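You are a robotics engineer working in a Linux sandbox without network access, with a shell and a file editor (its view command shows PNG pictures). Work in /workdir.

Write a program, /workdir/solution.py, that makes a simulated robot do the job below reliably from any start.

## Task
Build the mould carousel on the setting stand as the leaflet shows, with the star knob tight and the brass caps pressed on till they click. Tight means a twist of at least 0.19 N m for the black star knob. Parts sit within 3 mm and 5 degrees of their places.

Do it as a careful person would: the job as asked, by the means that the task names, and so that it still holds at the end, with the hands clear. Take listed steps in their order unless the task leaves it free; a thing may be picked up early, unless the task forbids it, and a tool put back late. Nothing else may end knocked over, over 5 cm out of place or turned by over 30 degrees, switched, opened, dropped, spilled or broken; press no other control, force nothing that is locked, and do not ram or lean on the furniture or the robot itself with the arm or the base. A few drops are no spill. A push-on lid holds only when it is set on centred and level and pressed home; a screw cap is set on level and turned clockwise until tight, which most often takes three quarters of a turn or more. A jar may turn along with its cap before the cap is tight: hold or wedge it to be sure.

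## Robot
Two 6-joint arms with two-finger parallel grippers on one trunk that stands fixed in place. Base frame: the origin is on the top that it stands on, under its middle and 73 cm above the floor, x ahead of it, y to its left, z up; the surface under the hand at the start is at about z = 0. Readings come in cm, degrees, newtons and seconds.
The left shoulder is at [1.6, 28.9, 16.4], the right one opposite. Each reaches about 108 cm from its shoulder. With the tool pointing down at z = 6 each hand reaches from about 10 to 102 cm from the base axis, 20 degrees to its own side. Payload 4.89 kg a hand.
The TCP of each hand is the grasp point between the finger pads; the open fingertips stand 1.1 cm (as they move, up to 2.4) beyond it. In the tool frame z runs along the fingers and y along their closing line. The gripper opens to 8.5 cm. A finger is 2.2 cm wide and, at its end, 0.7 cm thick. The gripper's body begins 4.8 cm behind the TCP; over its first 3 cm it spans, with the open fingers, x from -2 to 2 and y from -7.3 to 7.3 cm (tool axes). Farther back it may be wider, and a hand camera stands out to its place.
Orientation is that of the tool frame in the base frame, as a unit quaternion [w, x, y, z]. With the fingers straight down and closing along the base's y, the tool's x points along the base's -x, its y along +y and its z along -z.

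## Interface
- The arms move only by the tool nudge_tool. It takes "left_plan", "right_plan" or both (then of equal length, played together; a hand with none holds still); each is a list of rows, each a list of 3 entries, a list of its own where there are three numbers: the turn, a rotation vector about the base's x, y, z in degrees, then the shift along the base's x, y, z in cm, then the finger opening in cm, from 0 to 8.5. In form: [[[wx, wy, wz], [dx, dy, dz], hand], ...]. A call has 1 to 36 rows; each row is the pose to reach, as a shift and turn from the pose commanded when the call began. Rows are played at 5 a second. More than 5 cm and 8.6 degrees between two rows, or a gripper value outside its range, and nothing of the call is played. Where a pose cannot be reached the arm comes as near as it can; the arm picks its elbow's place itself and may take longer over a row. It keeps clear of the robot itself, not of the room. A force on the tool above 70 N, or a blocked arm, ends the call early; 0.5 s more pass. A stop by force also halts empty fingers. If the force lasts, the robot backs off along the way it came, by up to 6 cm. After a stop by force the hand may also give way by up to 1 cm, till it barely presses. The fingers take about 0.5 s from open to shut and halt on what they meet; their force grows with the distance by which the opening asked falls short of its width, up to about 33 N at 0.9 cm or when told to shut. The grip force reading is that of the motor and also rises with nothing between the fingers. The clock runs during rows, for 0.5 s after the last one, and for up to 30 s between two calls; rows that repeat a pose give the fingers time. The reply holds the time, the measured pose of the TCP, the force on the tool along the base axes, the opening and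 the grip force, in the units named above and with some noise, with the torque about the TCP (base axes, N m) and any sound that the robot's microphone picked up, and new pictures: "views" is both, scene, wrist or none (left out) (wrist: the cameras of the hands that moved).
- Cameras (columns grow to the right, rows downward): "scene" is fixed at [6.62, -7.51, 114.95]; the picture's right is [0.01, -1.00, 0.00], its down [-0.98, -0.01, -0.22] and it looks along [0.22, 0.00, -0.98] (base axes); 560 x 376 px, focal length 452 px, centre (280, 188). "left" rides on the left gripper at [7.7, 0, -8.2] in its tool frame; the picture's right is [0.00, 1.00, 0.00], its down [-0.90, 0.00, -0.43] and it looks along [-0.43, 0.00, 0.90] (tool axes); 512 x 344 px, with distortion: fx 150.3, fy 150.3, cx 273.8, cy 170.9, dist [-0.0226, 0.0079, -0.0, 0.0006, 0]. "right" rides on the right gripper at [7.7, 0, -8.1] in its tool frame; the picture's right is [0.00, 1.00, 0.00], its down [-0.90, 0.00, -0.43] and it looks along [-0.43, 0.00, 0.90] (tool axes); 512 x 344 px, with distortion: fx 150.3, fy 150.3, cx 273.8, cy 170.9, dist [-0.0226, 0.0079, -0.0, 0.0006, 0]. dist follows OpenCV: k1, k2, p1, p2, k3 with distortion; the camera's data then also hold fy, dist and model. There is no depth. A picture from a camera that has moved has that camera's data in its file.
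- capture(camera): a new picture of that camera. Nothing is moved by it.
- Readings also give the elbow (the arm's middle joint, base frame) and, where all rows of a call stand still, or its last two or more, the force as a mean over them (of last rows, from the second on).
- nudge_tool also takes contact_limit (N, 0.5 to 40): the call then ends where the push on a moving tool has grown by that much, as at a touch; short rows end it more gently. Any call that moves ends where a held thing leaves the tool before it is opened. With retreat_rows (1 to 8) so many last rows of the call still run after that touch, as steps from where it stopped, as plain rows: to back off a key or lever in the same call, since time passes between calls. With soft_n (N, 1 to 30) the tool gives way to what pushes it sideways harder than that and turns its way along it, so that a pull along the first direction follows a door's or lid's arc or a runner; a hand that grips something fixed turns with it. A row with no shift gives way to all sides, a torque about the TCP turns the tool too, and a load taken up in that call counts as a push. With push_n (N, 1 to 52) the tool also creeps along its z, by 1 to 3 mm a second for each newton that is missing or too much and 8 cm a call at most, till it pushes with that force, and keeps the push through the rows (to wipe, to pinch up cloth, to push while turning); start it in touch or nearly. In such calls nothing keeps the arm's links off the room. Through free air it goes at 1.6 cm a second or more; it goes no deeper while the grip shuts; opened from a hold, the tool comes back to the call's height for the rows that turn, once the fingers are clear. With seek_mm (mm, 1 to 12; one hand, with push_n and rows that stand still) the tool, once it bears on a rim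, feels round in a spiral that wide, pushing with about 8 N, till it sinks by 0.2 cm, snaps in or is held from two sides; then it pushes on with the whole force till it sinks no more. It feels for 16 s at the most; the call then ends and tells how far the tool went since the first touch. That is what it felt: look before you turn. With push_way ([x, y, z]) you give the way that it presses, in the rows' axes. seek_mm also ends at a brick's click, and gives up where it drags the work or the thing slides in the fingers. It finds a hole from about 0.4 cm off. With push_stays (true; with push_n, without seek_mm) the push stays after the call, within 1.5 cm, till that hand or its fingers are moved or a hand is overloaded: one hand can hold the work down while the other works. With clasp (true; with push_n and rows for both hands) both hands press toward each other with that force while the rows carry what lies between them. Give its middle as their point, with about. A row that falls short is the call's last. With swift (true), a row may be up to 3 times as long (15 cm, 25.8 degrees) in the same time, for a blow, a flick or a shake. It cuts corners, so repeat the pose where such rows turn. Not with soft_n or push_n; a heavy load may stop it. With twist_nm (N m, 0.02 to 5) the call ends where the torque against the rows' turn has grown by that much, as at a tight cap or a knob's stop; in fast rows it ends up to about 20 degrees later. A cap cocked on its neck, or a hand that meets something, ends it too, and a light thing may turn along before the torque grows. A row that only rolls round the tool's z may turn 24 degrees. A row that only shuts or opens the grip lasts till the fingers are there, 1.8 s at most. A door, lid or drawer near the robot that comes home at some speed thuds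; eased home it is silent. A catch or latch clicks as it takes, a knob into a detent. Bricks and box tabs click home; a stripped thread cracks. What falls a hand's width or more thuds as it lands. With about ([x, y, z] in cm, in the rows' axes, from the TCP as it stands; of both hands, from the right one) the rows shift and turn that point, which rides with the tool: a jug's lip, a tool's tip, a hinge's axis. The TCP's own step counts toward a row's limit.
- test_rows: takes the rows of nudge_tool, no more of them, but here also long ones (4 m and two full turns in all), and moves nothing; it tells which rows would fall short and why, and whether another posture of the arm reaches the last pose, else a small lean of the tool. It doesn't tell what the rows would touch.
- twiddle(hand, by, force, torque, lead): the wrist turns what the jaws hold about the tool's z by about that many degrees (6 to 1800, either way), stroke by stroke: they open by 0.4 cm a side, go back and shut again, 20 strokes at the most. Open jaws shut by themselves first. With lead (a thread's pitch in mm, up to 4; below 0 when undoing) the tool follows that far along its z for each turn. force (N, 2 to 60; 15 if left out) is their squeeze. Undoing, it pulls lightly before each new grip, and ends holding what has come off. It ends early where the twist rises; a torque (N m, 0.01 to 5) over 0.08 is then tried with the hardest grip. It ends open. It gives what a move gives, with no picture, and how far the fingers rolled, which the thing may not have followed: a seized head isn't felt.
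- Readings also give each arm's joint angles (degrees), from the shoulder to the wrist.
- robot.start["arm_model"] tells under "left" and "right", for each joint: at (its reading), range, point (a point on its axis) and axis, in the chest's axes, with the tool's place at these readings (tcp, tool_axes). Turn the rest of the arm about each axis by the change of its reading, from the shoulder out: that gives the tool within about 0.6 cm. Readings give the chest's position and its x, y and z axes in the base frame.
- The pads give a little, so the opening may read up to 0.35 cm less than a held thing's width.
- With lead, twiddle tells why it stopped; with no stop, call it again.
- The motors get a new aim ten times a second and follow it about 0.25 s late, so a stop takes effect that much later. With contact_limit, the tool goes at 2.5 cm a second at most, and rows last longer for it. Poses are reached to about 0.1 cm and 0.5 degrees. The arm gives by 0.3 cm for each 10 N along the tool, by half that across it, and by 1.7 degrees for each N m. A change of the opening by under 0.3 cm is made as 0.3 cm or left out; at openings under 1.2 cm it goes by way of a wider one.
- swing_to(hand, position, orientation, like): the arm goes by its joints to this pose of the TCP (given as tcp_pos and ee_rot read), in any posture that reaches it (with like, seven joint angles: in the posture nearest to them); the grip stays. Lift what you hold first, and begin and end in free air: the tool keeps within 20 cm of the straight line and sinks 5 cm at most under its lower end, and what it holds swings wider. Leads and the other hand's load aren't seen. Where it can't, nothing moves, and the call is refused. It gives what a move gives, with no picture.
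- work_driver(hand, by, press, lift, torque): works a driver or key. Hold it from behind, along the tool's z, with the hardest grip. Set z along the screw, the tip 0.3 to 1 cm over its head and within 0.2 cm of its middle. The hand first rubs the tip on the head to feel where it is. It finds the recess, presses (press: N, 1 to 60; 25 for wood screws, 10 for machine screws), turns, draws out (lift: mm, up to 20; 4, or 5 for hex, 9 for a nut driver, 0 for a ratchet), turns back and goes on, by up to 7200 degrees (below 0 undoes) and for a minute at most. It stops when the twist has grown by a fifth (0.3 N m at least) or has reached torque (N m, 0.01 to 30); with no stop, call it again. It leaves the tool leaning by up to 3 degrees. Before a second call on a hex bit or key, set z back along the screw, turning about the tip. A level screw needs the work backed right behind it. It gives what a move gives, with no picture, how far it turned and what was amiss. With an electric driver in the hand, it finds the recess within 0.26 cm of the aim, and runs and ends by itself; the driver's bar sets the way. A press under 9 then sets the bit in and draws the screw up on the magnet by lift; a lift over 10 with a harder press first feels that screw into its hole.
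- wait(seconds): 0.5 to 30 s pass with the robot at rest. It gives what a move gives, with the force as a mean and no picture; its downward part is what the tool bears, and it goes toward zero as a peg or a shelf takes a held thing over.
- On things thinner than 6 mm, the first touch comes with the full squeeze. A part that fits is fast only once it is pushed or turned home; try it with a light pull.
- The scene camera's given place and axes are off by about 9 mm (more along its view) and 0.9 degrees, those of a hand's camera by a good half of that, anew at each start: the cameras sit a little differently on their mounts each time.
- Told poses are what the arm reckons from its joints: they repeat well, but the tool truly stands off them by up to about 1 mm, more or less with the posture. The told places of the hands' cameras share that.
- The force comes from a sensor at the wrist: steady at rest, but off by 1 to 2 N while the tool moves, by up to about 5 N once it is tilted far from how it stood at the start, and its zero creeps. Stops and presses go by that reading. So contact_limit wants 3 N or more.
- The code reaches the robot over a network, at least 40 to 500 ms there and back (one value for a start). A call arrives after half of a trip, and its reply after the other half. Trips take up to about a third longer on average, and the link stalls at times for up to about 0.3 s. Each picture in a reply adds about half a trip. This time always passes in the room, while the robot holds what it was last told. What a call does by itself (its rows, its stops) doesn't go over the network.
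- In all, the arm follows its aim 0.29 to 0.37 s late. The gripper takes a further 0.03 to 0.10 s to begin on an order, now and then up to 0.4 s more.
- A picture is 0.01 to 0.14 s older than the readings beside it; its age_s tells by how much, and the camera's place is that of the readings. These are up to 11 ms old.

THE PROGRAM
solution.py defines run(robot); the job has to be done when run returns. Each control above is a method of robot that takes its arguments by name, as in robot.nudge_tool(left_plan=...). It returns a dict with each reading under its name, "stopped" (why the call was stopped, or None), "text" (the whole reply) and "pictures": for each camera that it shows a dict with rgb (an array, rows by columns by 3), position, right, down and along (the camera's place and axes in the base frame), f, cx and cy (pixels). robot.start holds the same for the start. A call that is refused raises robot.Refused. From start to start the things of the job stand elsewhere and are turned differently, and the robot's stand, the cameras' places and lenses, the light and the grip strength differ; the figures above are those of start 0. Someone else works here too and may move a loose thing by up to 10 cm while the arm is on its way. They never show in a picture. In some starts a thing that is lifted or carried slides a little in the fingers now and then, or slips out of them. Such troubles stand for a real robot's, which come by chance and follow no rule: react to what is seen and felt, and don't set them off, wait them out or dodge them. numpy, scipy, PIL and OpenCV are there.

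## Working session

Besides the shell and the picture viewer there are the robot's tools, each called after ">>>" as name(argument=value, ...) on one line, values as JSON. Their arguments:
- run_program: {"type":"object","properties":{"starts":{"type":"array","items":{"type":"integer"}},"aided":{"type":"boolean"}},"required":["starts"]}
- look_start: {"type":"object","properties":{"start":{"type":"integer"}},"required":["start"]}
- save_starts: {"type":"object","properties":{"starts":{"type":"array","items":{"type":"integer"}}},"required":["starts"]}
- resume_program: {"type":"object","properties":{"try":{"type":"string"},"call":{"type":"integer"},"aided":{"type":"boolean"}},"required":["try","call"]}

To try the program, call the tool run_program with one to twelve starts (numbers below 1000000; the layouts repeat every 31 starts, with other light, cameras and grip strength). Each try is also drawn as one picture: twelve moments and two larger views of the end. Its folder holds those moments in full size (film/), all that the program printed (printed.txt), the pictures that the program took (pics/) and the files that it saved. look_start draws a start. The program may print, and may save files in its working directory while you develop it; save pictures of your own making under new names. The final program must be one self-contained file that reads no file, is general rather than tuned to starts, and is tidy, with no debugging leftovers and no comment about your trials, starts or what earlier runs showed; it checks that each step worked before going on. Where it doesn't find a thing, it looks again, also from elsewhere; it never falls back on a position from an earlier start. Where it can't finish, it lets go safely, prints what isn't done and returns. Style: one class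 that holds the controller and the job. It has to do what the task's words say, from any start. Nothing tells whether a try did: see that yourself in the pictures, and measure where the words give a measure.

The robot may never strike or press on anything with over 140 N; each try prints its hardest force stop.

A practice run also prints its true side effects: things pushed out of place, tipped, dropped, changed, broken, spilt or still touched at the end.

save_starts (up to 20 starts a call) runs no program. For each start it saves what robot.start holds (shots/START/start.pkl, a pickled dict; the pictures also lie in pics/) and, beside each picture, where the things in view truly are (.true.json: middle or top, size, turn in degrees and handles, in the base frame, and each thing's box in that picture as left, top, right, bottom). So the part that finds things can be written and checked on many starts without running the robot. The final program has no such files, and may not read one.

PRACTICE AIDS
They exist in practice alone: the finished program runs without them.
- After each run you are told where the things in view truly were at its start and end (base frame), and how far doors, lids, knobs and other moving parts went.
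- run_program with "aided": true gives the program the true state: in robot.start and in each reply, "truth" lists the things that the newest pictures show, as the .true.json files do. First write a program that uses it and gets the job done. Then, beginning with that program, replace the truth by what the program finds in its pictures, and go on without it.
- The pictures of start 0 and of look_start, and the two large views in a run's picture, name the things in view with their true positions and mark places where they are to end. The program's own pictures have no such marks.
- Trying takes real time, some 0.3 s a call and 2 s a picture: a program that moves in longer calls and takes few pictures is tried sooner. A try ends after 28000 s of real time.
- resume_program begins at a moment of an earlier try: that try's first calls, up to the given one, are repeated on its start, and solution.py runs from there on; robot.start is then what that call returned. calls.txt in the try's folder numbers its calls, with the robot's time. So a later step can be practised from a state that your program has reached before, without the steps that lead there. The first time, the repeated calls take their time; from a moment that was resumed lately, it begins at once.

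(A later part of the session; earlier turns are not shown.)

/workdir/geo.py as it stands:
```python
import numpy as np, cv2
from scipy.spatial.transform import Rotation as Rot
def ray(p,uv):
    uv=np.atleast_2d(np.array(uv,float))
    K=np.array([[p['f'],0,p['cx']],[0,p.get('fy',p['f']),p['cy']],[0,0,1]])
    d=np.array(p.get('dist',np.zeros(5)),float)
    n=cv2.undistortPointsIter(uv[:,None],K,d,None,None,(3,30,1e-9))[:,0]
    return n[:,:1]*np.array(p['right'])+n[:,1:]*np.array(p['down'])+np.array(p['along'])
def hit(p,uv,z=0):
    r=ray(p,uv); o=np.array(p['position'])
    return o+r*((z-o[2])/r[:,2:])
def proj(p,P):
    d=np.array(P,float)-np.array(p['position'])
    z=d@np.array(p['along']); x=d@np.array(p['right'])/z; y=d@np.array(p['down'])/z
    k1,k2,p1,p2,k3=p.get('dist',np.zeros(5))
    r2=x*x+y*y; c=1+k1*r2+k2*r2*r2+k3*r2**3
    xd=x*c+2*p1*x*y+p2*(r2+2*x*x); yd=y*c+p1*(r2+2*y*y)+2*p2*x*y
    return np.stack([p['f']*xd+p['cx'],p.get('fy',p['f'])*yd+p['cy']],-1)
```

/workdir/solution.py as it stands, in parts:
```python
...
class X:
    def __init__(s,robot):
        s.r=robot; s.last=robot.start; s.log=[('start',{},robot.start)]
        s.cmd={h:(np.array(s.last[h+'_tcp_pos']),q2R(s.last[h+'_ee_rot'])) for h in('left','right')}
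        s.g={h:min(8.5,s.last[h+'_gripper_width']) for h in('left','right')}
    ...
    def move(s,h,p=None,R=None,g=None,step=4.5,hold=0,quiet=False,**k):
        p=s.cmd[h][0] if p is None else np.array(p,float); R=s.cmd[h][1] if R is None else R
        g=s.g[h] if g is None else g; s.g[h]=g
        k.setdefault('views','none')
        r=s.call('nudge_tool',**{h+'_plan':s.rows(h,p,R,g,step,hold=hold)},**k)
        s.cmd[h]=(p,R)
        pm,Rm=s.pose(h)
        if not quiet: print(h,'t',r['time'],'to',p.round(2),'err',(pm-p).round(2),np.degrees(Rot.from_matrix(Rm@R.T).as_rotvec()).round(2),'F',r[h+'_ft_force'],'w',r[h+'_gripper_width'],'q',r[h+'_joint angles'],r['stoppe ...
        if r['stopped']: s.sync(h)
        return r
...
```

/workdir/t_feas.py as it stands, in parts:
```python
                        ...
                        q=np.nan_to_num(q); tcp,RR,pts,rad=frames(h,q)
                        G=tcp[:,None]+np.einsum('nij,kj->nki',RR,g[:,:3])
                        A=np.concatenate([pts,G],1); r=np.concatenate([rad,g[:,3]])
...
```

View /workdir/tmp/a.png

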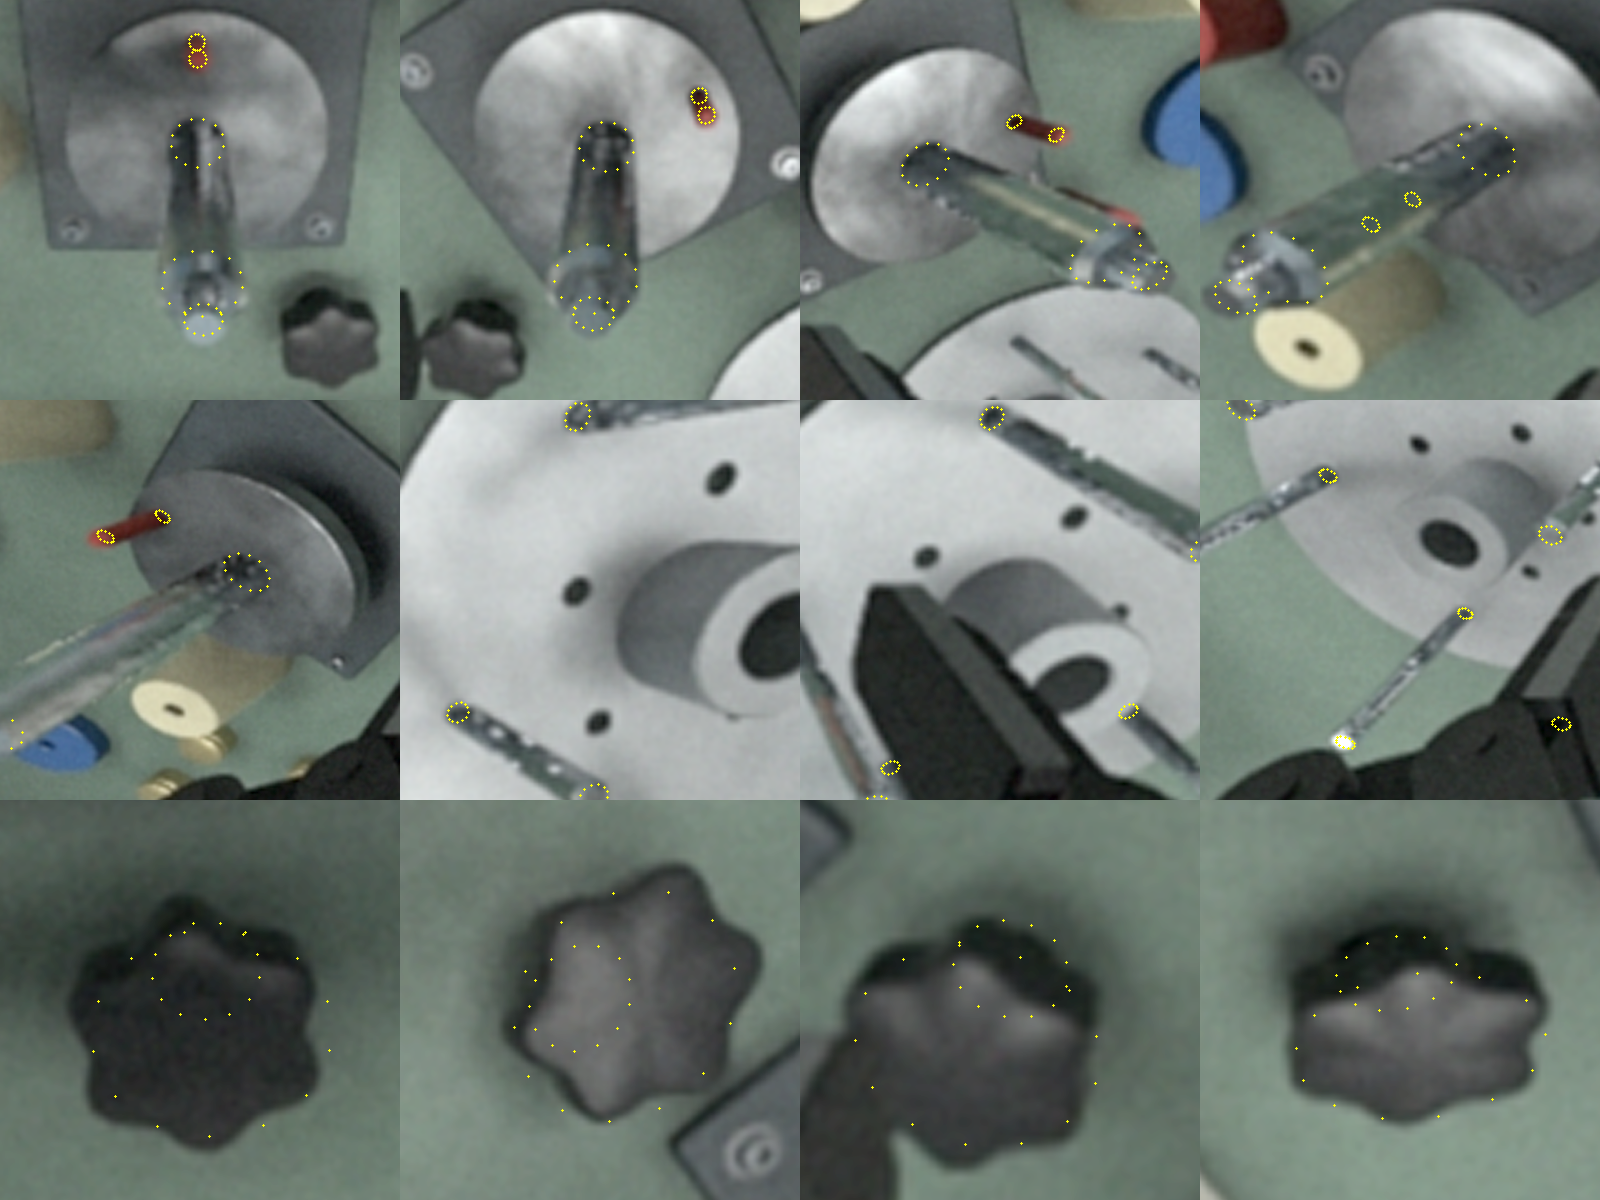

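```bash
cd /workdir
mkdir -p src; cat > src/a_head.py <<'E'
"""Builds the mould carousel on its setting stand with two arms and their wrist cameras.

Lengths are in cm, forces in N and angles in degrees (joint angles in radians).
Positions are in the base frame unless a name says otherwise.
"""
from types import SimpleNamespace

import cv2
import numpy as np
from scipy import ndimage
from scipy.optimize import least_squares
from scipy.sparse.csgraph import shortest_path
from scipy.spatial import cKDTree
from scipy.spatial.transform import Rotation

UP = np.array([0.0, 0.0, 1.0])
HANDS = ("left", "right")

# The arms. The left one is the mirror image of the right one.
MIRROR = {"left": np.array([1.0, -1.0, 1.0]), "right": np.ones(3)}
SHOULDER = np.array([6.0, -42.0, 16.4])
UPPER_ARM, FOREARM, WRIST_OFFSET, WRIST_LINK, TOOL_LENGTH = 42.5, 39.2, 13.4, 10.0, 24.2
JOINT_RANGE = np.radians([[-160, 160], [-85, 105], [18, 160], [-55, 265], [20, 160], [-170, 170]])
PARKED = np.radians([0, -22, 42, 20, 90, 0])
LENS = np.array([7.7, 0.0, -8.2])
PALM = 4.8
MAST = np.array([[0, 0, 3, 5.5], [0, 0, 9, 5.5], [5, 0, 13, 4.5], [-2, 0, 16, 5], [-5, 0, 26, 5],
                 [-7, 0, 35, 5], [-9, 0, 44, 5], [-11, 0, 53, 5], [-13, 0, 62, 5], [-14, 0, 71, 6],
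                 [-13, 0, 84, 13]], float)

E
cat > src/b_class.py <<'E'

class Setback(Exception):
    """A step did not work; the message says what was seen or felt."""


class CarouselBuilder:
    """The controller of both arms and the job itself."""

    def __init__(self, robot):
        self.robot = robot
        self.readings = robot.start
        self.random = np.random.default_rng(0)
        self.opening = {hand: 8.5 for hand in HANDS}
        self.mount = {camera: np.zeros(6) for camera in HANDS + ("scene",)}
        self.table_tint = {}
        self.pictures = []
        self.back_wall = self.side_wall = None
        self.leaflet = self.clutter = self.stand = None
        self.loose = []
        self.fitted = []
        self.held = None

E
cat > src/c_kin.py <<'E'
    # ------------------------------------------------------------------ geometry

    @staticmethod
    def turn(rotation_vector):
        return Rotation.from_rotvec(rotation_vector, degrees=True).as_matrix()

    @staticmethod
    def turn_between(before, after):
        return Rotation.from_matrix(after @ before.T).as_rotvec(degrees=True)

    @staticmethod
    def heading(degrees):
        """Level unit vectors in these directions."""
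        angle = np.radians(degrees)
        return np.stack([np.cos(angle), np.sin(angle), 0 * angle], -1)

    @staticmethod
    def tool(yaw, pitch=0.0):
        """Tool axes: fingers down, the camera looking toward yaw, leant about the closing line."""
        angles = np.stack(np.broadcast_arrays(yaw, pitch), -1)
        return Rotation.from_euler("ZY", angles, degrees=True).as_matrix() * [-1, 1, -1]

    @staticmethod
    def fingertip(opening):
        """How far the fingertips stand beyond the TCP at this opening."""
        return np.sqrt(5.75 ** 2 - (opening / 2 - 0.55) ** 2) - 3.3

    @staticmethod
    def arm_shape(hand, joints):
        """TCP, tool axes and covering spheres (x, y, z, r) of an arm for rows of joint angles."""
        pan, lift, elbow_bend, pitch, yaw, roll = np.atleast_2d(joints).T[..., None]
        ahead = np.hstack([np.cos(pan), np.sin(pan), 0 * pan])
        inward = np.cross(UP, ahead)

        def leaning(angle):
            return np.sin(angle) * ahead + np.cos(angle) * UP

        shoulder = SHOULDER + 0 * ahead
        elbow = shoulder + UPPER_ARM * leaning(lift)
        wrist = elbow + FOREARM * leaning(lift + elbow_bend)
        droop = lift + elbow_bend - pitch
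        link = leaning(droop + np.pi / 2)
        z = np.cos(yaw) * inward - np.sin(yaw) * leaning(droop)
        x = -np.cos(roll) * link - np.sin(roll) * np.cross(z, link)
        knee = wrist + WRIST_OFFSET * inward
        head = knee + WRIST_LINK * link
        capsules = [(shoulder - 14 * UP, shoulder - 13 * UP, 7.6, 1),
                    (shoulder - 7 * UP, shoulder + 2 * UP, 6.2, 3),
                    (shoulder + 7 * inward, shoulder + 15.8 * inward, 6.2, 3),
                    (shoulder + 13.8 * inward, elbow + 13.8 * inward, 5.3, 11),
                    (elbow + 2.7 * inward, elbow + 14.7 * inward, 5.8, 3),
                    (elbow + 0.7 * inward, wrist + 0.7 * inward, 4.3, 11),
                    (wrist - 1.3 * inward, wrist + 12.7 * inward, 4.4, 4),
                    (knee - link, head + link, 4.4, 4),
                    (head - 2 * z, head + 11 * z, 4.4, 5)]
        centres = np.concatenate([a[:, None] + np.linspace(0, 1, n)[:, None] * (b - a)[:, None]
                                  for a, b, _, n in capsules], 1) * MIRROR[hand]
        radii = np.concatenate([[r] * n for _, _, r, n in capsules])
        spheres = np.dstack([centres, np.broadcast_to(radii, centres.shape[:2])])
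        tcp, x, z = (v * MIRROR[hand] for v in (head + TOOL_LENGTH * z, x, z))
        return tcp, np.stack([x, np.cross(z, x), z], 2), spheres

    @staticmethod
    def joints_for(hand, tcp, axes):
        """Joint angles for rows of poses; a row is NaN where the pose is out of reach."""
        x, z = (np.reshape(axes, (-1, 3, 3))[:, :, k] * MIRROR[hand] for k in (0, 2))
        head = np.atleast_2d(tcp) * MIRROR[hand] - TOOL_LENGTH * z - SHOULDER

        def dot(a, b):
            return (a * b).sum(1)

        with np.errstate(invalid="ignore"):
            pan = np.arctan2(head[:, 1], head[:, 0]) - np.arcsin(WRIST_OFFSET / np.hypot(*head.T[:2]))
            ahead = np.stack([np.cos(pan), np.sin(pan), 0 * pan], 1)
            yaw = np.arccos(dot(z, np.cross(UP, ahead)))
            droop = np.arctan2(-dot(z, ahead), -z[:, 2])
            link = np.cos(droop)[:, None] * ahead - np.sin(droop)[:, None] * UP
            out, high = dot(head - WRIST_LINK * link, ahead), (head - WRIST_LINK * link)[:, 2]
            bend = np.arccos((out ** 2 + high ** 2 - UPPER_ARM ** 2 - FOREARM ** 2)
                             / (2 * UPPER_ARM * FOREARM))
            lift = np.arctan2(out, high) - np.arctan2(FOREARM * np.sin(bend),
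                                                      UPPER_ARM + FOREARM * np.cos(bend))
            roll = np.arctan2(-dot(x, np.cross(z, link)), -dot(x, link))
        joints = np.stack([pan, lift, bend, lift + bend - droop, yaw, roll], 1)
        joints[~((joints > JOINT_RANGE[:, 0]) & (joints < JOINT_RANGE[:, 1])).all(1)] = np.nan
        return joints

    @classmethod
    def hand_spheres(cls, opening):
        """Spheres (x, y, z, r) in the tool frame that cover the gripper and its camera."""
        tip, half = cls.fingertip(opening), opening / 2
        side = [(x, half + 0.38, tip - h, 0.45) for x in (-0.7, 0, 0.7) for h in (0.4, 1.1, 1.8)]
        side += [(x, half + y, tip - h, r) for x in (-0.55, 0.55)
                 for y, h, r in ((0.7, 2.7, 0.85), (1.1, 3.8, 1.0), (2.2, 5.1, 1.1))]
        side += [(0, 5.6, -6.6, 1.7), (0, 5.6, -8.8, 1.7), (0, half / 2 + 1.2, -6.2, 2.0)]
        middle = [(0, 0, -6.8, 2.0), (0, 0, -10.2, 4.0), (8.2, 0, -9.3, 3.1), (5, 0, -12.5, 2.3)]
        return np.vstack([side, np.array(side) * [1, -1, 1, 1], middle])

E
cat > src/d_move.py <<'E'
    # ------------------------------------------------------------------ keeping clear

    def room_distance(self, points):
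        """Distance of points to the walls and the leaflet."""
        distance = np.minimum(self.back_wall - points[..., 0], points[..., 1] - self.side_wall)
        if self.leaflet is None:
            return distance
        local = (points - self.leaflet.place) @ self.turn(self.leaflet.yaw * UP)
        slope = np.radians(LEAFLET_SLOPE)
        beyond = np.stack([local[..., 2] * np.cos(slope) - local[..., 0] * np.sin(slope),
                           np.abs(local[..., 1]) - LEAFLET_WIDTH / 2], -1)
        above = local[..., 2] - LEAFLET_LENGTH * np.sin(slope)
        beyond[..., 0] = np.maximum(beyond[..., 0], above)
        outside = np.linalg.norm(np.maximum(beyond, 0), axis=-1)
        return np.minimum(distance, outside + np.minimum(beyond.max(-1), 0) + 0.3)

    def things_distance(self, points, ignore=()):
        """Distance of points to what stands on the table; before the survey, to all it might be."""
        if self.clutter is None:
            return points[..., 2] - UNSURVEYED_HEIGHT
        distance = np.minimum(self.clutter.query(points, distance_upper_bound=12)[0], 12) - 0.7
        for x, y, radius, top in self.posts(ignore):
            aside = np.hypot(points[..., 0] - x, points[..., 1] - y) - radius
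            above = points[..., 2] - top
            gap = np.hypot(np.maximum(aside, 0), np.maximum(above, 0))
            distance = np.minimum(distance, gap + np.minimum(np.maximum(aside, above), 0))
        return distance

    def clearance(self, hand, joints, opening, ignore=(), load=None, other=PARKED):
        """Room to spare, beyond the least margins, for rows of joint angles (-99: out of reach)."""
        joints = np.atleast_2d(joints)
        result = np.full(len(joints), -99.0)
        reached = np.isfinite(joints).all(1)
        if not reached.any():
            return result
        tcp, axes, arm = self.arm_shape(hand, joints[reached])

        def placed(spheres, origin, frame):
            centres = origin[:, None] + np.einsum("nij,kj->nki", frame, spheres[:, :3])
            return np.dstack([centres, np.broadcast_to(spheres[:, 3], centres.shape[:2])])

        def apart(a, b):
            between = np.linalg.norm(a[:, :, None, :3] - b[:, None, :, :3], axis=-1)
            return (between - a[:, :, None, 3] - b[:, None, :, 3]).min((1, 2))

        shape = self.hand_spheres(opening)
        gripper = placed(shape if load is None else np.vstack([shape, load]), tcp, axes)
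        other_tcp, other_axes, other_arm = self.arm_shape(self.other(hand), other)
        neighbour = np.hstack([other_arm, placed(self.hand_spheres(8.5), other_tcp, other_axes), MAST[None]])
        moving, front = np.hstack([arm[:, 4:], gripper]), np.hstack([arm[:, 32:], gripper])
        solid = gripper[:, :len(shape)]
        bulky = solid[:, shape[:, 3] > 1]
        result[reached] = np.min([
            (self.room_distance(moving[..., :3]) - moving[..., 3]).min(1) - WALL_MARGIN,
            (self.things_distance(front[..., :3], ignore) - front[..., 3]).min(1) - THING_MARGIN,
            (bulky[..., 2] - bulky[..., 3]).min(1) - THING_MARGIN,
            apart(moving, neighbour) - ROBOT_MARGIN,
            apart(front[:, 4:], arm[:, :18]) - OWN_MARGIN,
            apart(solid, arm[:, 21:33]) - OWN_MARGIN], 0)
        return result

    def route(self, hand, goal):
        """Joint waypoints of a free way to the goal, by a lazily checked roadmap."""
        start = self.joints(hand)
        load = self.load_spheres(hand)

        def room(joints):
            return self.clearance(hand, joints, self.opening[hand], load=load,
                                  other=self.joints(self.other(hand)))

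        tcp, axes, _ = self.arm_shape(hand, [start, goal])
        lifts = np.array([2, 5, 9, 14, 20, 30])[:, None] * UP
        nodes = [self.joints_for(hand, tcp[k] + lifts, axes[k]) for k in (0, 1)]
        for k in (0, 1):
            spread = self.random.normal(0, 1, (40, 3)) * self.random.uniform(2, 14, (40, 1))
            spread[:, 2] = np.abs(spread[:, 2])
            nodes.append(self.joints_for(hand, tcp[k] + spread, axes[k]))
        between = start + self.random.uniform(0, 1, (30, 1)) * (goal - start)
        between[:, :3] += self.random.normal(0, 0.35, (30, 3))
        between[:, 3] = between[:, 1] + between[:, 2]
        inside = ((between > JOINT_RANGE[:, 0]) & (between < JOINT_RANGE[:, 1])).all(1)
        nodes = np.vstack([start, goal, *nodes, between[inside]])
        spare = np.minimum(room(nodes), TRAVEL_MARGIN)
        keep = (spare > min(spare[:2].min(), TRAVEL_MARGIN - 0.01)) | (np.arange(len(nodes)) < 2)
        nodes, spare = nodes[keep], spare[keep]
        places = self.arm_shape(hand, nodes)[0]
        cost = (np.linalg.norm(places[:, None] - places, axis=2) + 3
                + np.linalg.norm((nodes[:, None] - nodes) * [20, 20, 20, 10, 10, 5], axis=2))
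        checked = set()
        for _ in range(400):
            before = shortest_path(cost, indices=0, return_predecessors=True)[1]
            if before[1] < 0:
                break
            way = [1]
            while way[-1]:
                way.append(before[way[-1]])
            for a, b in zip(way, way[1:]):
                if (a, b) in checked:
                    continue
                share = np.linspace(0, 1, int(cost[a, b] / 2) + 4)
                gone = np.linalg.norm(places[a] - places[b]) * share
                need = np.minimum(np.minimum(spare[a] + 0.2 * gone, spare[b] + 0.2 * gone[::-1]),
                                  TRAVEL_MARGIN if min(a, b) > 1 else max(spare[a], spare[b]))
                if (room(nodes[a] + share[:, None] * (nodes[b] - nodes[a])) < need - 0.25).any():
                    cost[a, b] = cost[b, a] = np.inf
                    break
                checked.add((a, b))
            else:
                return nodes[way[::-1]]
        raise Setback(f"no free way for the {hand} arm")

    # ------------------------------------------------------------------ moving

    @staticmethod
    def other(hand):
        return HANDS[1 - HANDS.index(hand)]

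    def pose(self, hand):
        w, x, y, z = self.readings[hand + "_ee_rot"]
        return np.array(self.readings[hand + "_tcp_pos"]), Rotation.from_quat([x, y, z, w]).as_matrix()

    def joints(self, hand):
        return np.radians(np.delete(self.readings[hand + "_joint angles"], 2))

    def play(self, hand, rows, **options):
        """Plays rows of (turn, shift) with the hand's present opening."""
        plan = [[[float(v) for v in turn], [float(v) for v in shift], float(self.opening[hand])]
                for turn, shift in rows]
        self.readings = self.robot.nudge_tool(**{hand + "_plan": plan}, views="none", **options)
        return self.readings

    def slide(self, hand, shift, turn=(0, 0, 0), step=4.0, rest=1, **options):
        """Moves straight by this shift and turn, in rows no longer than step."""
        count = int(np.ceil(max(np.linalg.norm(shift) / step, np.linalg.norm(turn) / 8, 1)))
        count = min(count, 36 - rest)
        shares = np.minimum(np.arange(1, count + rest + 1) / count, 1)
        return self.play(hand, [(np.multiply(turn, s), np.multiply(shift, s)) for s in shares], **options)

    def go(self, hand, tcp, axes, within=0.25, step=4.0):
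        """Moves straight to a pose near by and corrects until it is reached."""
        for _ in range(4):
            now, now_axes = self.pose(hand)
            shift, turn = tcp - now, self.turn_between(now_axes, axes)
            if np.linalg.norm(shift) < within and np.linalg.norm(turn) < 0.2 + 3 * within:
                return
            if self.slide(hand, shift, turn, step)["stopped"]:
                raise Setback(self.readings["stopped"])
        if np.linalg.norm(tcp - self.pose(hand)[0]) > 0.3:
            raise Setback(f"the {hand} hand fell short of its pose")

    def follow(self, hand, waypoints):
        """Drives along joint waypoints, in as few calls as the row limits allow."""
        poses = []
        for a, b in zip(waypoints, waypoints[1:]):
            tcp, axes, _ = self.arm_shape(hand, np.linspace(a, b, 30))
            stride = np.linalg.norm(np.diff(tcp, axis=0), axis=1).max() / 4.4
            swing = max(np.linalg.norm(self.turn_between(*pair)) for pair in zip(axes, axes[1:])) / 7.8
            count = int(29 * max(stride, swing)) + 1
            shares = np.minimum(np.arange(1, count + 2) / count, 1)
            poses += zip(*self.arm_shape(hand, a + shares[:, None] * (b - a))[:2])
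        while poses:
            now, now_axes = self.pose(hand)
            rows = []
            while poses and len(rows) < 36 and (not rows or np.linalg.norm(rows[-1][0]) < 150):
                tcp, axes = poses.pop(0)
                rows.append((self.turn_between(now_axes, axes), tcp - now))
            if self.play(hand, rows)["stopped"]:
                raise Setback(self.readings["stopped"])
            now, now_axes = self.pose(hand)
            if np.linalg.norm(tcp - now) > 0.55 or np.linalg.norm(self.turn_between(now_axes, axes)) > 2:
                raise Setback(f"the {hand} arm fell short on its way")

    def park(self, hand):
        if np.abs(self.joints(hand) - PARKED)[:5].max() > 0.05:
            self.follow(hand, self.route(hand, np.append(PARKED[:5], self.joints(hand)[5] / 2)))

    def travel(self, hand, tcp, axes):
        """Goes to a pose by a free way, with the other arm parked."""
        goal = self.joints_for(hand, tcp, axes)[0]
        if not np.isfinite(goal).all():
            raise Setback(f"a pose is out of the {hand} arm's reach")
        self.park(self.other(hand))
        self.follow(hand, self.route(hand, goal))

    def set_fingers(self, hand, opening):
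        self.opening[hand] = float(np.clip(opening, 0, 8.5))
        self.slide(hand, (0, 0, 0))

    def go_and_look(self, hand, target, yaw, height):
        """Brings the camera over a spot, as near to the wanted view as it can get; takes a picture."""
        yaws = yaw + np.arange(-180, 180, 20.0)
        offsets = np.vstack([np.zeros(3)] + [r * self.heading(np.arange(0, 360, 45.0)) for r in (5, 10, 17, 26)])
        yaws, offsets = np.repeat(yaws, len(offsets)), np.tile(offsets, (len(yaws), 1))
        order = np.argsort(np.linalg.norm(offsets, axis=1) + 0.15 * np.abs(yaws - yaw))
        places = np.append(target[:2], height) + offsets
        for some in np.array_split(order, 12):
            joints = self.joints_for(hand, places[some], self.tool(yaws[some]))
            free = some[self.clearance(hand, joints, self.opening[hand]) > 1]
            if len(free):
                self.travel(hand, places[free[0]], self.tool(yaws[free[0]]))
                return self.take_picture(hand)
        return None

E
cat >> src/a_head.py <<'E'
# Least gaps that planned poses keep, and the further gap kept on the way.
WALL_MARGIN, THING_MARGIN, ROBOT_MARGIN, OWN_MARGIN, TRAVEL_MARGIN = 0.9, 0.15, 2.5, 1.2, 1.6
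UNSURVEYED_HEIGHT = 27.0
LEAFLET_WIDTH, LEAFLET_LENGTH, LEAFLET_SLOPE = 42.0, 29.7, 60.0

E
cat > src/e_pic.py <<'E'
    # ------------------------------------------------------------------ pictures

    def take_picture(self, hand):
        return self.prepare(hand, self.robot.capture(camera=hand)["pictures"][hand])

    def prepare(self, camera, data):
        """Wraps a picture with its lens data and its colours measured against the table's."""
        left, _, right = np.linalg.svd(np.stack([data["right"], data["down"], data["along"]], 1))
        picture = SimpleNamespace(
            camera=camera, rgb=data["rgb"], told_place=np.array(data["position"], float),
            told_axes=left @ right, focal=np.array([data["f"], data.get("fy", data["f"])]),
            centre=np.array([data["cx"], data["cy"]]) - 0.5, dist=np.array(data.get("dist", np.zeros(5)), float))
        level = np.log(cv2.GaussianBlur(picture.rgb.astype(np.float32), (0, 0), 1.0) + 4)
        green, blue = level[..., 1] - (level[..., 0] + level[..., 2]) / 2, level[..., 2] - level[..., 0]
        lit = level[..., 1] > np.log(28)
        if camera not in self.table_tint:
            counts, greens, blues = np.histogram2d(green[lit], blue[lit], (60, 70), ((-0.2, 0.4), (-0.5, 0.9)))
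            counts = ndimage.gaussian_filter(counts, 1)
            peaks = np.argwhere((counts == ndimage.maximum_filter(counts, 5)) & (counts > 6e-4 * lit.sum()))
            self.table_tint[camera] = greens[peaks[-1, 0]] + 0.005, blues[peaks[-1, 1]] + 0.01
        picture.green, picture.blue = green - self.table_tint[camera][0], blue - self.table_tint[camera][1]
        picture.table = (np.abs(picture.green) < 0.05) & (np.abs(picture.blue) < 0.1) & lit
        return picture

    def camera_pose(self, picture, mount=None):
        mount = self.mount[picture.camera] if mount is None else mount
        return picture.told_place + picture.told_axes @ mount[:3], picture.told_axes @ self.turn(mount[3:])

    def project(self, picture, points, mount=None):
        """Pixels (column, row) of points; far off the picture for points beside or behind the lens."""
        place, axes = self.camera_pose(picture, mount)
        local = (points - place) @ axes
        depth = np.maximum(local[..., 2], 0.3 * np.linalg.norm(local, axis=-1) + 1e-6)
        x, y = local[..., 0] / depth, local[..., 1] / depth
        k1, k2, p1, p2, k3 = picture.dist
        r2 = x * x + y * y
        gain = 1 + r2 * (k1 + r2 * (k2 + r2 * k3))
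        bent = np.stack([x * gain + 2 * p1 * x * y + p2 * (r2 + 2 * x * x),
                         y * gain + 2 * p2 * x * y + p1 * (r2 + 2 * y * y)], -1)
        return np.where((depth == local[..., 2])[..., None], bent * picture.focal + picture.centre, -999)

    def back_project(self, picture, pixels, height):
        """The points at this height that these pixels show."""
        place, axes = self.camera_pose(picture)
        flat = ((np.reshape(pixels, (-1, 1, 2)) - picture.centre) / picture.focal).astype(float)
        flat = cv2.undistortPoints(flat, np.eye(3), picture.dist)[:, 0]
        rays = np.column_stack([flat, np.ones(len(flat))]) @ axes.T
        return place + rays * (height - place[2]) / np.minimum(rays[:, 2:], -1e-3)

    @staticmethod
    def sample(image, pixels, outside=0.0):
        """The image's values at these pixels."""
        flat = np.reshape(pixels, (-1, 2)).astype(np.float32)
        padded = np.resize(flat, (len(flat) // 1024 + 1, 1024, 2))
        values = cv2.remap(np.asarray(image, np.float32), padded, None, cv2.INTER_LINEAR,
                           borderValue=(outside,) * 4)
        return values.reshape(-1, *image.shape[2:])[:len(flat)].reshape(pixels.shape[:-1] + image.shape[2:])

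    def find_walls(self, pictures):
        """The walls stand at the far and the right edge of the table."""
        xs, ys = np.arange(0, 110, 0.25), np.arange(-130, 20, 0.25)
        ground = np.stack(np.broadcast_arrays(xs[:, None], ys, 0), -1)
        seen = np.zeros(ground.shape[:2], bool)
        for picture in pictures:
            table = ndimage.binary_opening(picture.table, np.ones((5, 5)))
            place = self.camera_pose(picture)[0]
            near = np.linalg.norm(ground[..., :2] - place[:2], axis=-1) < 1.3 * place[2]
            seen |= near & (self.sample(table, self.project(picture, ground)) > 0.5)
        regions = ndimage.label(seen)[0]
        seen = regions == 1 + np.bincount(regions.ravel())[1:].argmax()
        self.back_wall = xs[np.flatnonzero(seen.sum(1) > 30)[-1]]
        self.side_wall = ys[np.flatnonzero(seen.sum(0) > 60)[0]]

E
cat > dev_tail.py <<'E'

class _Log:
    def __init__(s, robot):
        s._r = robot; s.start = robot.start; s.Refused = robot.Refused; s.log = [('start', {}, robot.start)]
    def __getattr__(s, n):
        f = getattr(s._r, n)
        def call(**k):
            r = f(**k); s.log.append((n, k, r)); return r
        return call
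    def save(s):
        import pickle; pickle.dump(s.log, open('log.pkl', 'wb'))
E
cat > e3.py <<'E'
    def load_spheres(self, hand): return None
    def posts(self, ignore): return []
def run(robot):
    robot=_Log(robot); b=CarouselBuilder(robot)
    try:
        b.find_walls([b.prepare(h,robot.start['pictures'][h]) for h in HANDS]); w=b.side_wall
        print(b.back_wall,w)
        for hand,x,y,yaw in [('right',22,20,-90),('right',42,18,0),('right',58,20,-30),('right',35,42,90),('right',22,45,170),
            ('left',50,88,0),('left',30,85,90),('left',25,60,180),('left',45,55,-60),('left',25,-28-w,-140)]:
            if b.go_and_look(hand,[x,w+y],yaw,32) is None: print('no view',hand,x,y)
        for hand in HANDS:
            b.park(b.other(hand))
            b.clutter=cKDTree([[x,w+y,z] for x in range(52,74,2) for y in range(28,130,2) for z in range(0,int(min(27,(x-51)*1.73)),2)])
            for yaw in (0,-120,120): b.go_and_look(hand,[35,w+54],yaw,19)
    except Setback as e: print(e,b.readings['text'][-300:])
    finally: robot.save()
E
cat src/[a-e]_*.py e3.py dev_tail.py > solution.py
cat > fake.py <<'E'
# kinematic stand-in for checking plans offline
import pickle,numpy as np,copy
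from scipy.spatial.transform import Rotation as Rot
class Fake:
    class Refused(Exception): pass
    def __init__(s,start,B):
        s.start=pickle.load(open(f'shots/{start}/start.pkl','rb')); s.st=dict(s.start); s.B=B; s.n=0
    def nudge_tool(s,views=None,**k):
        for h in('left','right'):
            if h+'_plan' in k:
                rows=k[h+'_plan']; assert len(rows)<=36; s.n+=len(rows)
                q=s.st[h+'_ee_rot']; R0=Rot.from_quat([q[1],q[2],q[3],q[0]]); p0=np.array(s.st[h+'_tcp_pos']); pl,Rl=p0,R0
                for w,d,g in rows:
                    p=p0+d; R=Rot.from_rotvec(w,degrees=True)*R0
                    assert np.linalg.norm(p-pl)<=5 and np.degrees((R*Rl.inv()).magnitude())<=8.6,(p-pl,np.degrees((R*Rl.inv()).magnitude())); pl,Rl=p,R
                j=np.degrees(s.B.joints_for(h,p,R.as_matrix())[0]); assert np.isfinite(j).all()
                q=R.as_quat(); s.st=dict(s.st); s.st.update({h+'_tcp_pos':p.tolist(),h+'_ee_rot':[q[3],q[0],q[1],q[2]],h+'_joint angles':np.insert(j,2,0).tolist()})
        return s.st
    def capture(s,camera): return s.start
E
python3 - <<'E'
import solution as S, fake, time, pickle
S._Log.save=lambda s:None
rooms=pickle.load(open('tmp/rooms.pkl','rb'))
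for s in range(31):
    t=time.time(); f=fake.Fake(s,S.CarouselBuilder); print(s,round(rooms[s][2],1),end=' '); S.run(f); 
    if s%10==0: print('   rows',f.n,round(time.time()-t,1))
E
```

```text
0 54.6 75.25 -53.5
   rows 337 1.5
1 54.6 75.25 -54.25
2 53.5 73.75 -53.5
3 53.0 73.5 -53.25
4 55.7 74.5 -53.5
5 61.0 74.25 -58.5
6 82.9 73.25 -83.25
7 52.9 74.0 -53.0
8 76.5 75.5 -54.0
9 54.8 74.0 -53.25
10 58.3 73.75 -58.5
   rows 340 1.5
11 65.0 73.0 -63.25
12 54.8 74.25 -55.25
13 78.5 69.75 -69.25
14 55.0 73.0 -53.5
15 74.1 74.25 -74.5
16 70.0 69.5 -54.0
17 54.5 73.5 -54.25
18 74.9 73.75 -74.5
19 67.5 74.5 -64.25
20 96.3 74.0 -94.0
   rows 362 1.3
21 63.5 74.25 -63.75
22 54.7 73.75 -53.5
23 94.5 73.5 -94.75
24 96.7 73.75 -93.75
25 55.5 74.5 -53.25
26 53.5 73.75 -53.5
27 54.5 74.5 -54.0
28 56.2 74.5 -54.5
29 54.0 73.5 -54.25
30 54.9 73.5 -53.0
   rows 336 1.4
```

>>> run_program(starts=[2,13,20,17])

```text
start 2: the program ran to its end; ended at 100 s after 38 calls; force stops 0; side effects: none; picture: runs/005_start2/film.png
truly, at the start (base frame, cm): bronze thrust collar middle [43.6, -10.8, 0.5], turned 162.0 degrees; carousel plate middle [31.9, 25.3, 3.5], turned -101.0 degrees; red spacer sleeve middle [46.4, 31.4, 1.5], turned 105.0 degrees; clamp washer middle [46.5, 6.2, 0.4], turned -175.0 degrees; blue seat ring middle [44.1, -41.4, 0.5], turned -154.0 degrees; nylon cup mould middle [24.4, 7.9, 2.3], turned 116.0 degrees; blue seat ring middle [32.9, -17.2, 0.5], turned -21.0 degrees; nylon cup mould middle [29.2, -40.9, 2.3], turned -136.0 degrees; blue seat ring middle [15.2, -27.7, 0.5], turned -17.0 degrees; nylon cup mould middle [48.4, -30.9, 2.3], turned 114.0 degrees; blue seat ring middle [23.4, -9.4, 0.5], turned 159.0 degrees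; nylon cup mould middle [40.9, -29.0, 2.3], turned -89.0 degrees; blue seat ring middle [31.0, -25.6, 0.5], turned -179.0 degrees; nylon cup mould middle [29.7, -32.7, 2.3], turned -178.0 degrees; brass mould cap middle [25.9, 0.7, 0.7], turned -74.0 degrees; brass mould cap middle [53.6, -39.6, 0.7], turned 127.0 degrees
truly, at the end (base frame, cm): bronze thrust collar middle [43.6, -10.8, 0.5], turned 162.0 degrees; carousel plate middle [31.9, 25.3, 3.5], turned -101.0 degrees; red spacer sleeve middle [46.4, 31.4, 1.5], turned 105.0 degrees; clamp washer middle [46.5, 6.2, 0.4], turned -175.0 degrees; nylon cup mould middle [24.4, 7.9, 2.3], turned 116.0 degrees; blue seat ring middle [32.9, -17.2, 0.5], turned -21.0 degrees; nylon cup mould middle [29.2, -40.9, 2.3], turned -136.0 degrees; blue seat ring middle [15.2, -27.7, 0.5], turned -17.0 degrees; blue seat ring middle [23.4, -9.4, 0.5], turned 159.0 degrees; nylon cup mould middle [40.9, -29.0, 2.3], turned -89.0 degrees; blue seat ring middle [31.0, -25.6, 0.5], turned -179.0 degrees; nylon cup mould middle [29.7, -32.7, 2.3], turned -178.0 degrees; brass mould cap middle [25.9, 0.7, 0.7], turned -74.0 degrees; brass mould cap middle [35.2, -9.9, 0.7], turned -37.0 degrees; brass mould cap middle [48.4, -1.9, 0.7], turned 161.0 degrees; black star knob middle [35.6, 8.5, 1.6], turned -53.0 degrees
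73.75 -53.5

start 13: the program ran to its end; ended at 94 s after 37 calls; force stops 0; side effects: none; picture: runs/005_start13/film.png
truly, at the start (base frame, cm): bronze thrust collar middle [48.1, 14.0, 0.5], turned 27.0 degrees; carousel plate middle [21.5, 10.3, 3.5], turned -85.0 degrees; red spacer sleeve middle [38.8, 24.3, 1.5], turned -124.0 degrees; clamp washer middle [38.5, -26.0, 0.4], turned 83.0 degrees; nylon cup mould middle [33.8, -5.3, 2.3], turned 104.0 degrees; nylon cup mould middle [28.3, -61.3, 2.3], turned -91.0 degrees; blue seat ring middle [24.0, -30.2, 0.5], turned 68.0 degrees; nylon cup mould middle [26.1, -46.0, 2.3], turned -9.0 degrees; nylon cup mould middle [31.9, -25.3, 2.3], turned -13.0 degrees; blue seat ring middle [35.9, -55.1, 0.5], turned -38.0 degrees; nylon cup mould middle [52.2, -56.7, 2.3], turned 94.0 degrees; brass mould cap middle [23.5, -4.4, 0.7], turned 164.0 degrees; brass mould cap middle [37.5, 1.0, 0.7], turned 56.0 degrees; brass mould cap middle [20.5, -20.6, 0.7], turned 140.0 degrees; brass mould cap middle [43.3, -43.7, 0.7], turned 12.0 degrees; brass mould cap middle [37.7, -32.6, 0.7], turned 41.0 degrees
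truly, at the end (base frame, cm): bronze thrust collar middle [48.1, 14.0, 0.5], turned 27.0 degrees; carousel plate middle [21.5, 10.3, 3.5], turned -85.0 degrees; red spacer sleeve middle [38.8, 24.3, 1.5], turned -124.0 degrees; clamp washer middle [38.5, -26.0, 0.4], turned 83.0 degrees; blue seat ring middle [10.3, -15.4, 0.5], turned 73.0 degrees; nylon cup mould middle [33.8, -5.3, 2.3], turned 104.0 degrees; nylon cup mould middle [28.3, -61.3, 2.3], turned -91.0 degrees; blue seat ring middle [24.0, -30.2, 0.5], turned 68.0 degrees; nylon cup mould middle [26.1, -46.0, 2.3], turned -9.0 degrees; blue seat ring middle [6.3, -28.8, 0.5], turned 103.0 degrees; nylon cup mould middle [31.9, -25.3, 2.3], turned -13.0 degrees; blue seat ring middle [35.9, -55.1, 0.5], turned -38.0 degrees; nylon cup mould middle [52.2, -56.7, 2.3], turned 94.0 degrees; brass mould cap middle [23.5, -4.4, 0.7], turned 164.0 degrees; brass mould cap middle [37.5, 1.0, 0.7], turned 56.0 degrees; brass mould cap middle [20.5, -20.6, 0.7], turned 140.0 degrees
69.75 -69.25

start 20: the program ran to its end; ended at 92 s after 38 calls; force stops 0; side effects: none; picture: runs/005_start20/film.png
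truly, at the start (base frame, cm): bronze thrust collar middle [58.5, -4.4, 0.5], turned 99.0 degrees; carousel plate middle [29.0, -14.5, 3.5], turned -93.0 degrees; red spacer sleeve middle [50.0, -15.9, 1.5], turned -84.0 degrees; clamp washer middle [42.4, -15.6, 0.4], turned -84.0 degrees; blue seat ring middle [45.4, -57.4, 0.5], turned 101.0 degrees; nylon cup mould middle [19.5, -63.6, 2.3], turned -19.0 degrees; blue seat ring middle [29.0, -29.7, 0.5], turned 95.0 degrees; nylon cup mould middle [19.6, -44.9, 2.3], turned -149.0 degrees; blue seat ring middle [60.3, -76.2, 0.5], turned 50.0 degrees; nylon cup mould middle [27.8, -61.5, 2.3], turned -19.0 degrees; blue seat ring middle [40.7, -72.4, 0.5], turned -68.0 degrees; nylon cup mould middle [28.7, -72.8, 2.3], turned 156.0 degrees; blue seat ring middle [13.3, -73.5, 0.5], turned -90.0 degrees; nylon cup mould middle [31.8, -81.9, 2.3], turned -136.0 degrees; brass mould cap middle [36.5, -31.2, 0.7], turned 153.0 degrees; brass mould cap middle [41.0, -79.6, 0.7], turned 139.0 degrees
truly, at the end (base frame, cm): bronze thrust collar middle [58.5, -4.4, 0.5], turned 99.0 degrees; carousel plate middle [29.0, -14.5, 3.5], turned -93.0 degrees; red spacer sleeve middle [50.0, -15.9, 1.5], turned -84.0 degrees; clamp washer middle [42.4, -15.6, 0.4], turned -84.0 degrees; blue seat ring middle [45.4, -57.4, 0.5], turned 101.0 degrees; nylon cup mould middle [19.5, -63.6, 2.3], turned -19.0 degrees; blue seat ring middle [29.0, -29.7, 0.5], turned 95.0 degrees; nylon cup mould middle [19.6, -44.9, 2.3], turned -149.0 degrees; nylon cup mould middle [27.8, -61.5, 2.3], turned -19.0 degrees; blue seat ring middle [40.7, -72.4, 0.5], turned -68.0 degrees; nylon cup mould middle [28.7, -72.8, 2.3], turned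 156.0 degrees; blue seat ring middle [13.3, -73.5, 0.5], turned -90.0 degrees; nylon cup mould middle [31.8, -81.9, 2.3], turned -136.0 degrees; brass mould cap middle [36.5, -31.2, 0.7], turned 153.0 degrees; brass mould cap middle [41.0, -79.6, 0.7], turned 139.0 degrees; brass mould cap middle [35.8, -50.7, 0.7], turned 38.0 degrees
74.0 -94.0

start 17: the program ran to its end; ended at 104 s after 38 calls; force stops 0; side effects: none; picture: runs/005_start17/film.png
truly, at the start (base frame, cm): bronze thrust collar middle [45.0, 31.5, 0.5], turned -154.0 degrees; carousel plate middle [28.9, 26.3, 3.5], turned 97.0 degrees; red spacer sleeve middle [44.4, 10.4, 1.5], turned 43.0 degrees; clamp washer middle [59.7, 38.4, 0.4], turned -94.0 degrees; blue seat ring middle [34.1, -28.6, 0.5], turned -107.0 degrees; nylon cup mould middle [43.3, -24.7, 2.3], turned -11.0 degrees; blue seat ring middle [23.7, -21.2, 0.5], turned 115.0 degrees; nylon cup mould middle [54.1, -26.6, 2.3], turned -177.0 degrees; blue seat ring middle [25.9, -8.5, 0.5], turned -115.0 degrees; nylon cup mould middle [19.7, -35.8, 2.3], turned 141.0 degrees; blue seat ring middle [33.1, -18.9, 0.5], turned 47.0 degrees; nylon cup mould middle [46.2, -7.5, 2.3], turned 0.0 degrees; blue seat ring middle [52.7, -33.2, 0.5], turned 93.0 degrees; nylon cup mould middle [37.9, -44.8, 2.3], turned 93.0 degrees; brass mould cap middle [64.8, -25.6, 0.7], turned 171.0 degrees; brass mould cap middle [43.0, -17.3, 0.7], turned -25.0 degrees
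truly, at the end (base frame, cm): bronze thrust collar middle [45.0, 31.5, 0.5], turned -154.0 degrees; carousel plate middle [28.9, 26.3, 3.5], turned 97.0 degrees; red spacer sleeve middle [44.4, 10.4, 1.5], turned 43.0 degrees; clamp washer middle [59.7, 38.4, 0.4], turned -94.0 degrees; blue seat ring middle [34.1, -28.6, 0.5], turned -107.0 degrees; blue seat ring middle [23.7, -21.2, 0.5], turned 115.0 degrees; nylon cup mould middle [54.1, -26.6, 2.3], turned -177.0 degrees; blue seat ring middle [25.9, -8.5, 0.5], turned -115.0 degrees; nylon cup mould middle [19.7, -35.8, 2.3], turned 141.0 degrees; blue seat ring middle [33.1, -18.9, 0.5], turned 47.0 degrees; nylon cup mould middle [46.2, -7.5, 2.3], turned 0.0 degrees; blue seat ring middle [52.7, -33.2, 0.5], turned 93.0 degrees; nylon cup mould middle [37.9, -44.8, 2.3], turned 93.0 degrees; brass mould cap middle [64.8, -25.6, 0.7], turned 171.0 degrees; brass mould cap middle [43.0, -17.3, 0.7], turned -25.0 degrees; brass mould cap middle [26.1, 4.3, 0.7], turned -80.0 degrees
73.5 -54.25
```

```bash
cd /workdir
cat > ds.py <<'E'
import pickle,json,glob,numpy as np,cv2
def truth(s):
    T={}
    for cam in ['scene','left','right']:
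        for t in json.load(open(f'/workdir/shots/{s%31}/pics/000_{cam}.true.json'))['things']: T[(t['name'],tuple(t['centre']))]=t
    return [({'mould':'cup'}.get(t['name'].split()[-1],t['name'].split()[-1]),np.array(t['centre']),t['yaw']) for t in T.values()]
class R:
    def __init__(s,st): s.start=st
def load(run,B):
    L=pickle.load(open(f'/workdir/runs/{run}/log.pkl','rb')); b=B(R(L[0][2])); P=[]
    for n,k,r in L:
        for c,d in r.get('pictures',{}).items():
            if c!='scene': P.append(b.prepare(c,d))
    return b,P,L
def sheet(ims,cols,name='tmp/a.png',k=1):
    ims=[cv2.resize(i,None,fx=k,fy=k,interpolation=cv2.INTER_AREA if k<1 else cv2.INTER_CUBIC) for i in ims]; ims+=[ims[0]*0]*(-len(ims)%cols)
    cv2.imwrite(name,np.vstack([np.hstack(ims[i:i+cols]) for i in range(0,len(ims),cols)])[...,::-1])
E
python3 - <<'E'
from ds import *
import solution as S
b,P,L=load('005_start13',S.CarouselBuilder)
ims=[]
for i,p in enumerate(P):
    im=p.rgb.copy(); cv2.putText(im,f'{i}{p.camera[0]}',(5,25),0,0.9,(255,255,0),2); ims.append(im[:280])
    m=p.table; print(i,p.camera,np.median(p.green[m]).round(3),np.median(p.blue[m]).round(3),p.green[m].std().round(3),p.blue[m].std().round(3),np.median(p.rgb[m][:,1]),end=' | ')
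sheet(ims[2:],4,k=.8)
E
```

```text
0 right 0.003 0.005 0.012 0.019 99.0 | 1 left 0.002 0.0 0.015 0.024 77.0 | 2 right 0.01 0.015 0.015 0.021 93.0 | 3 right 0.005 0.004 0.013 0.021 94.0 | 4 right 0.007 0.01 0.014 0.02 86.0 | 5 right 0.007 0.006 0.018 0.023 98.0 | 6 right 0.008 0.002 0.014 0.019 111.0 | 7 left 0.001 -0.006 0.015 0.021 75.0 | 8 left -0.0 -0.003 0.013 0.019 84.0 | 9 left 0.004 0.0 0.015 0.021 78.0 | 10 left 0.004 0.002 0.015 0.02 75.0 | 11 left 0.003 0.006 0.016 0.022 71.0 | 12 left 0.007 0.005 0.015 0.019 76.0 | 13 left -0.001 0.0 0.016 0.019 80.0 | 14 left 0.003 0.002 0.016 0.02 81.0 | 15 right 0.015 0.005 0.015 0.019 99.0 | 16 right 0.006 -0.001 0.017 0.02 110.0 | 17 right 0.008 0.002 0.016 0.018 99.0 | 
```

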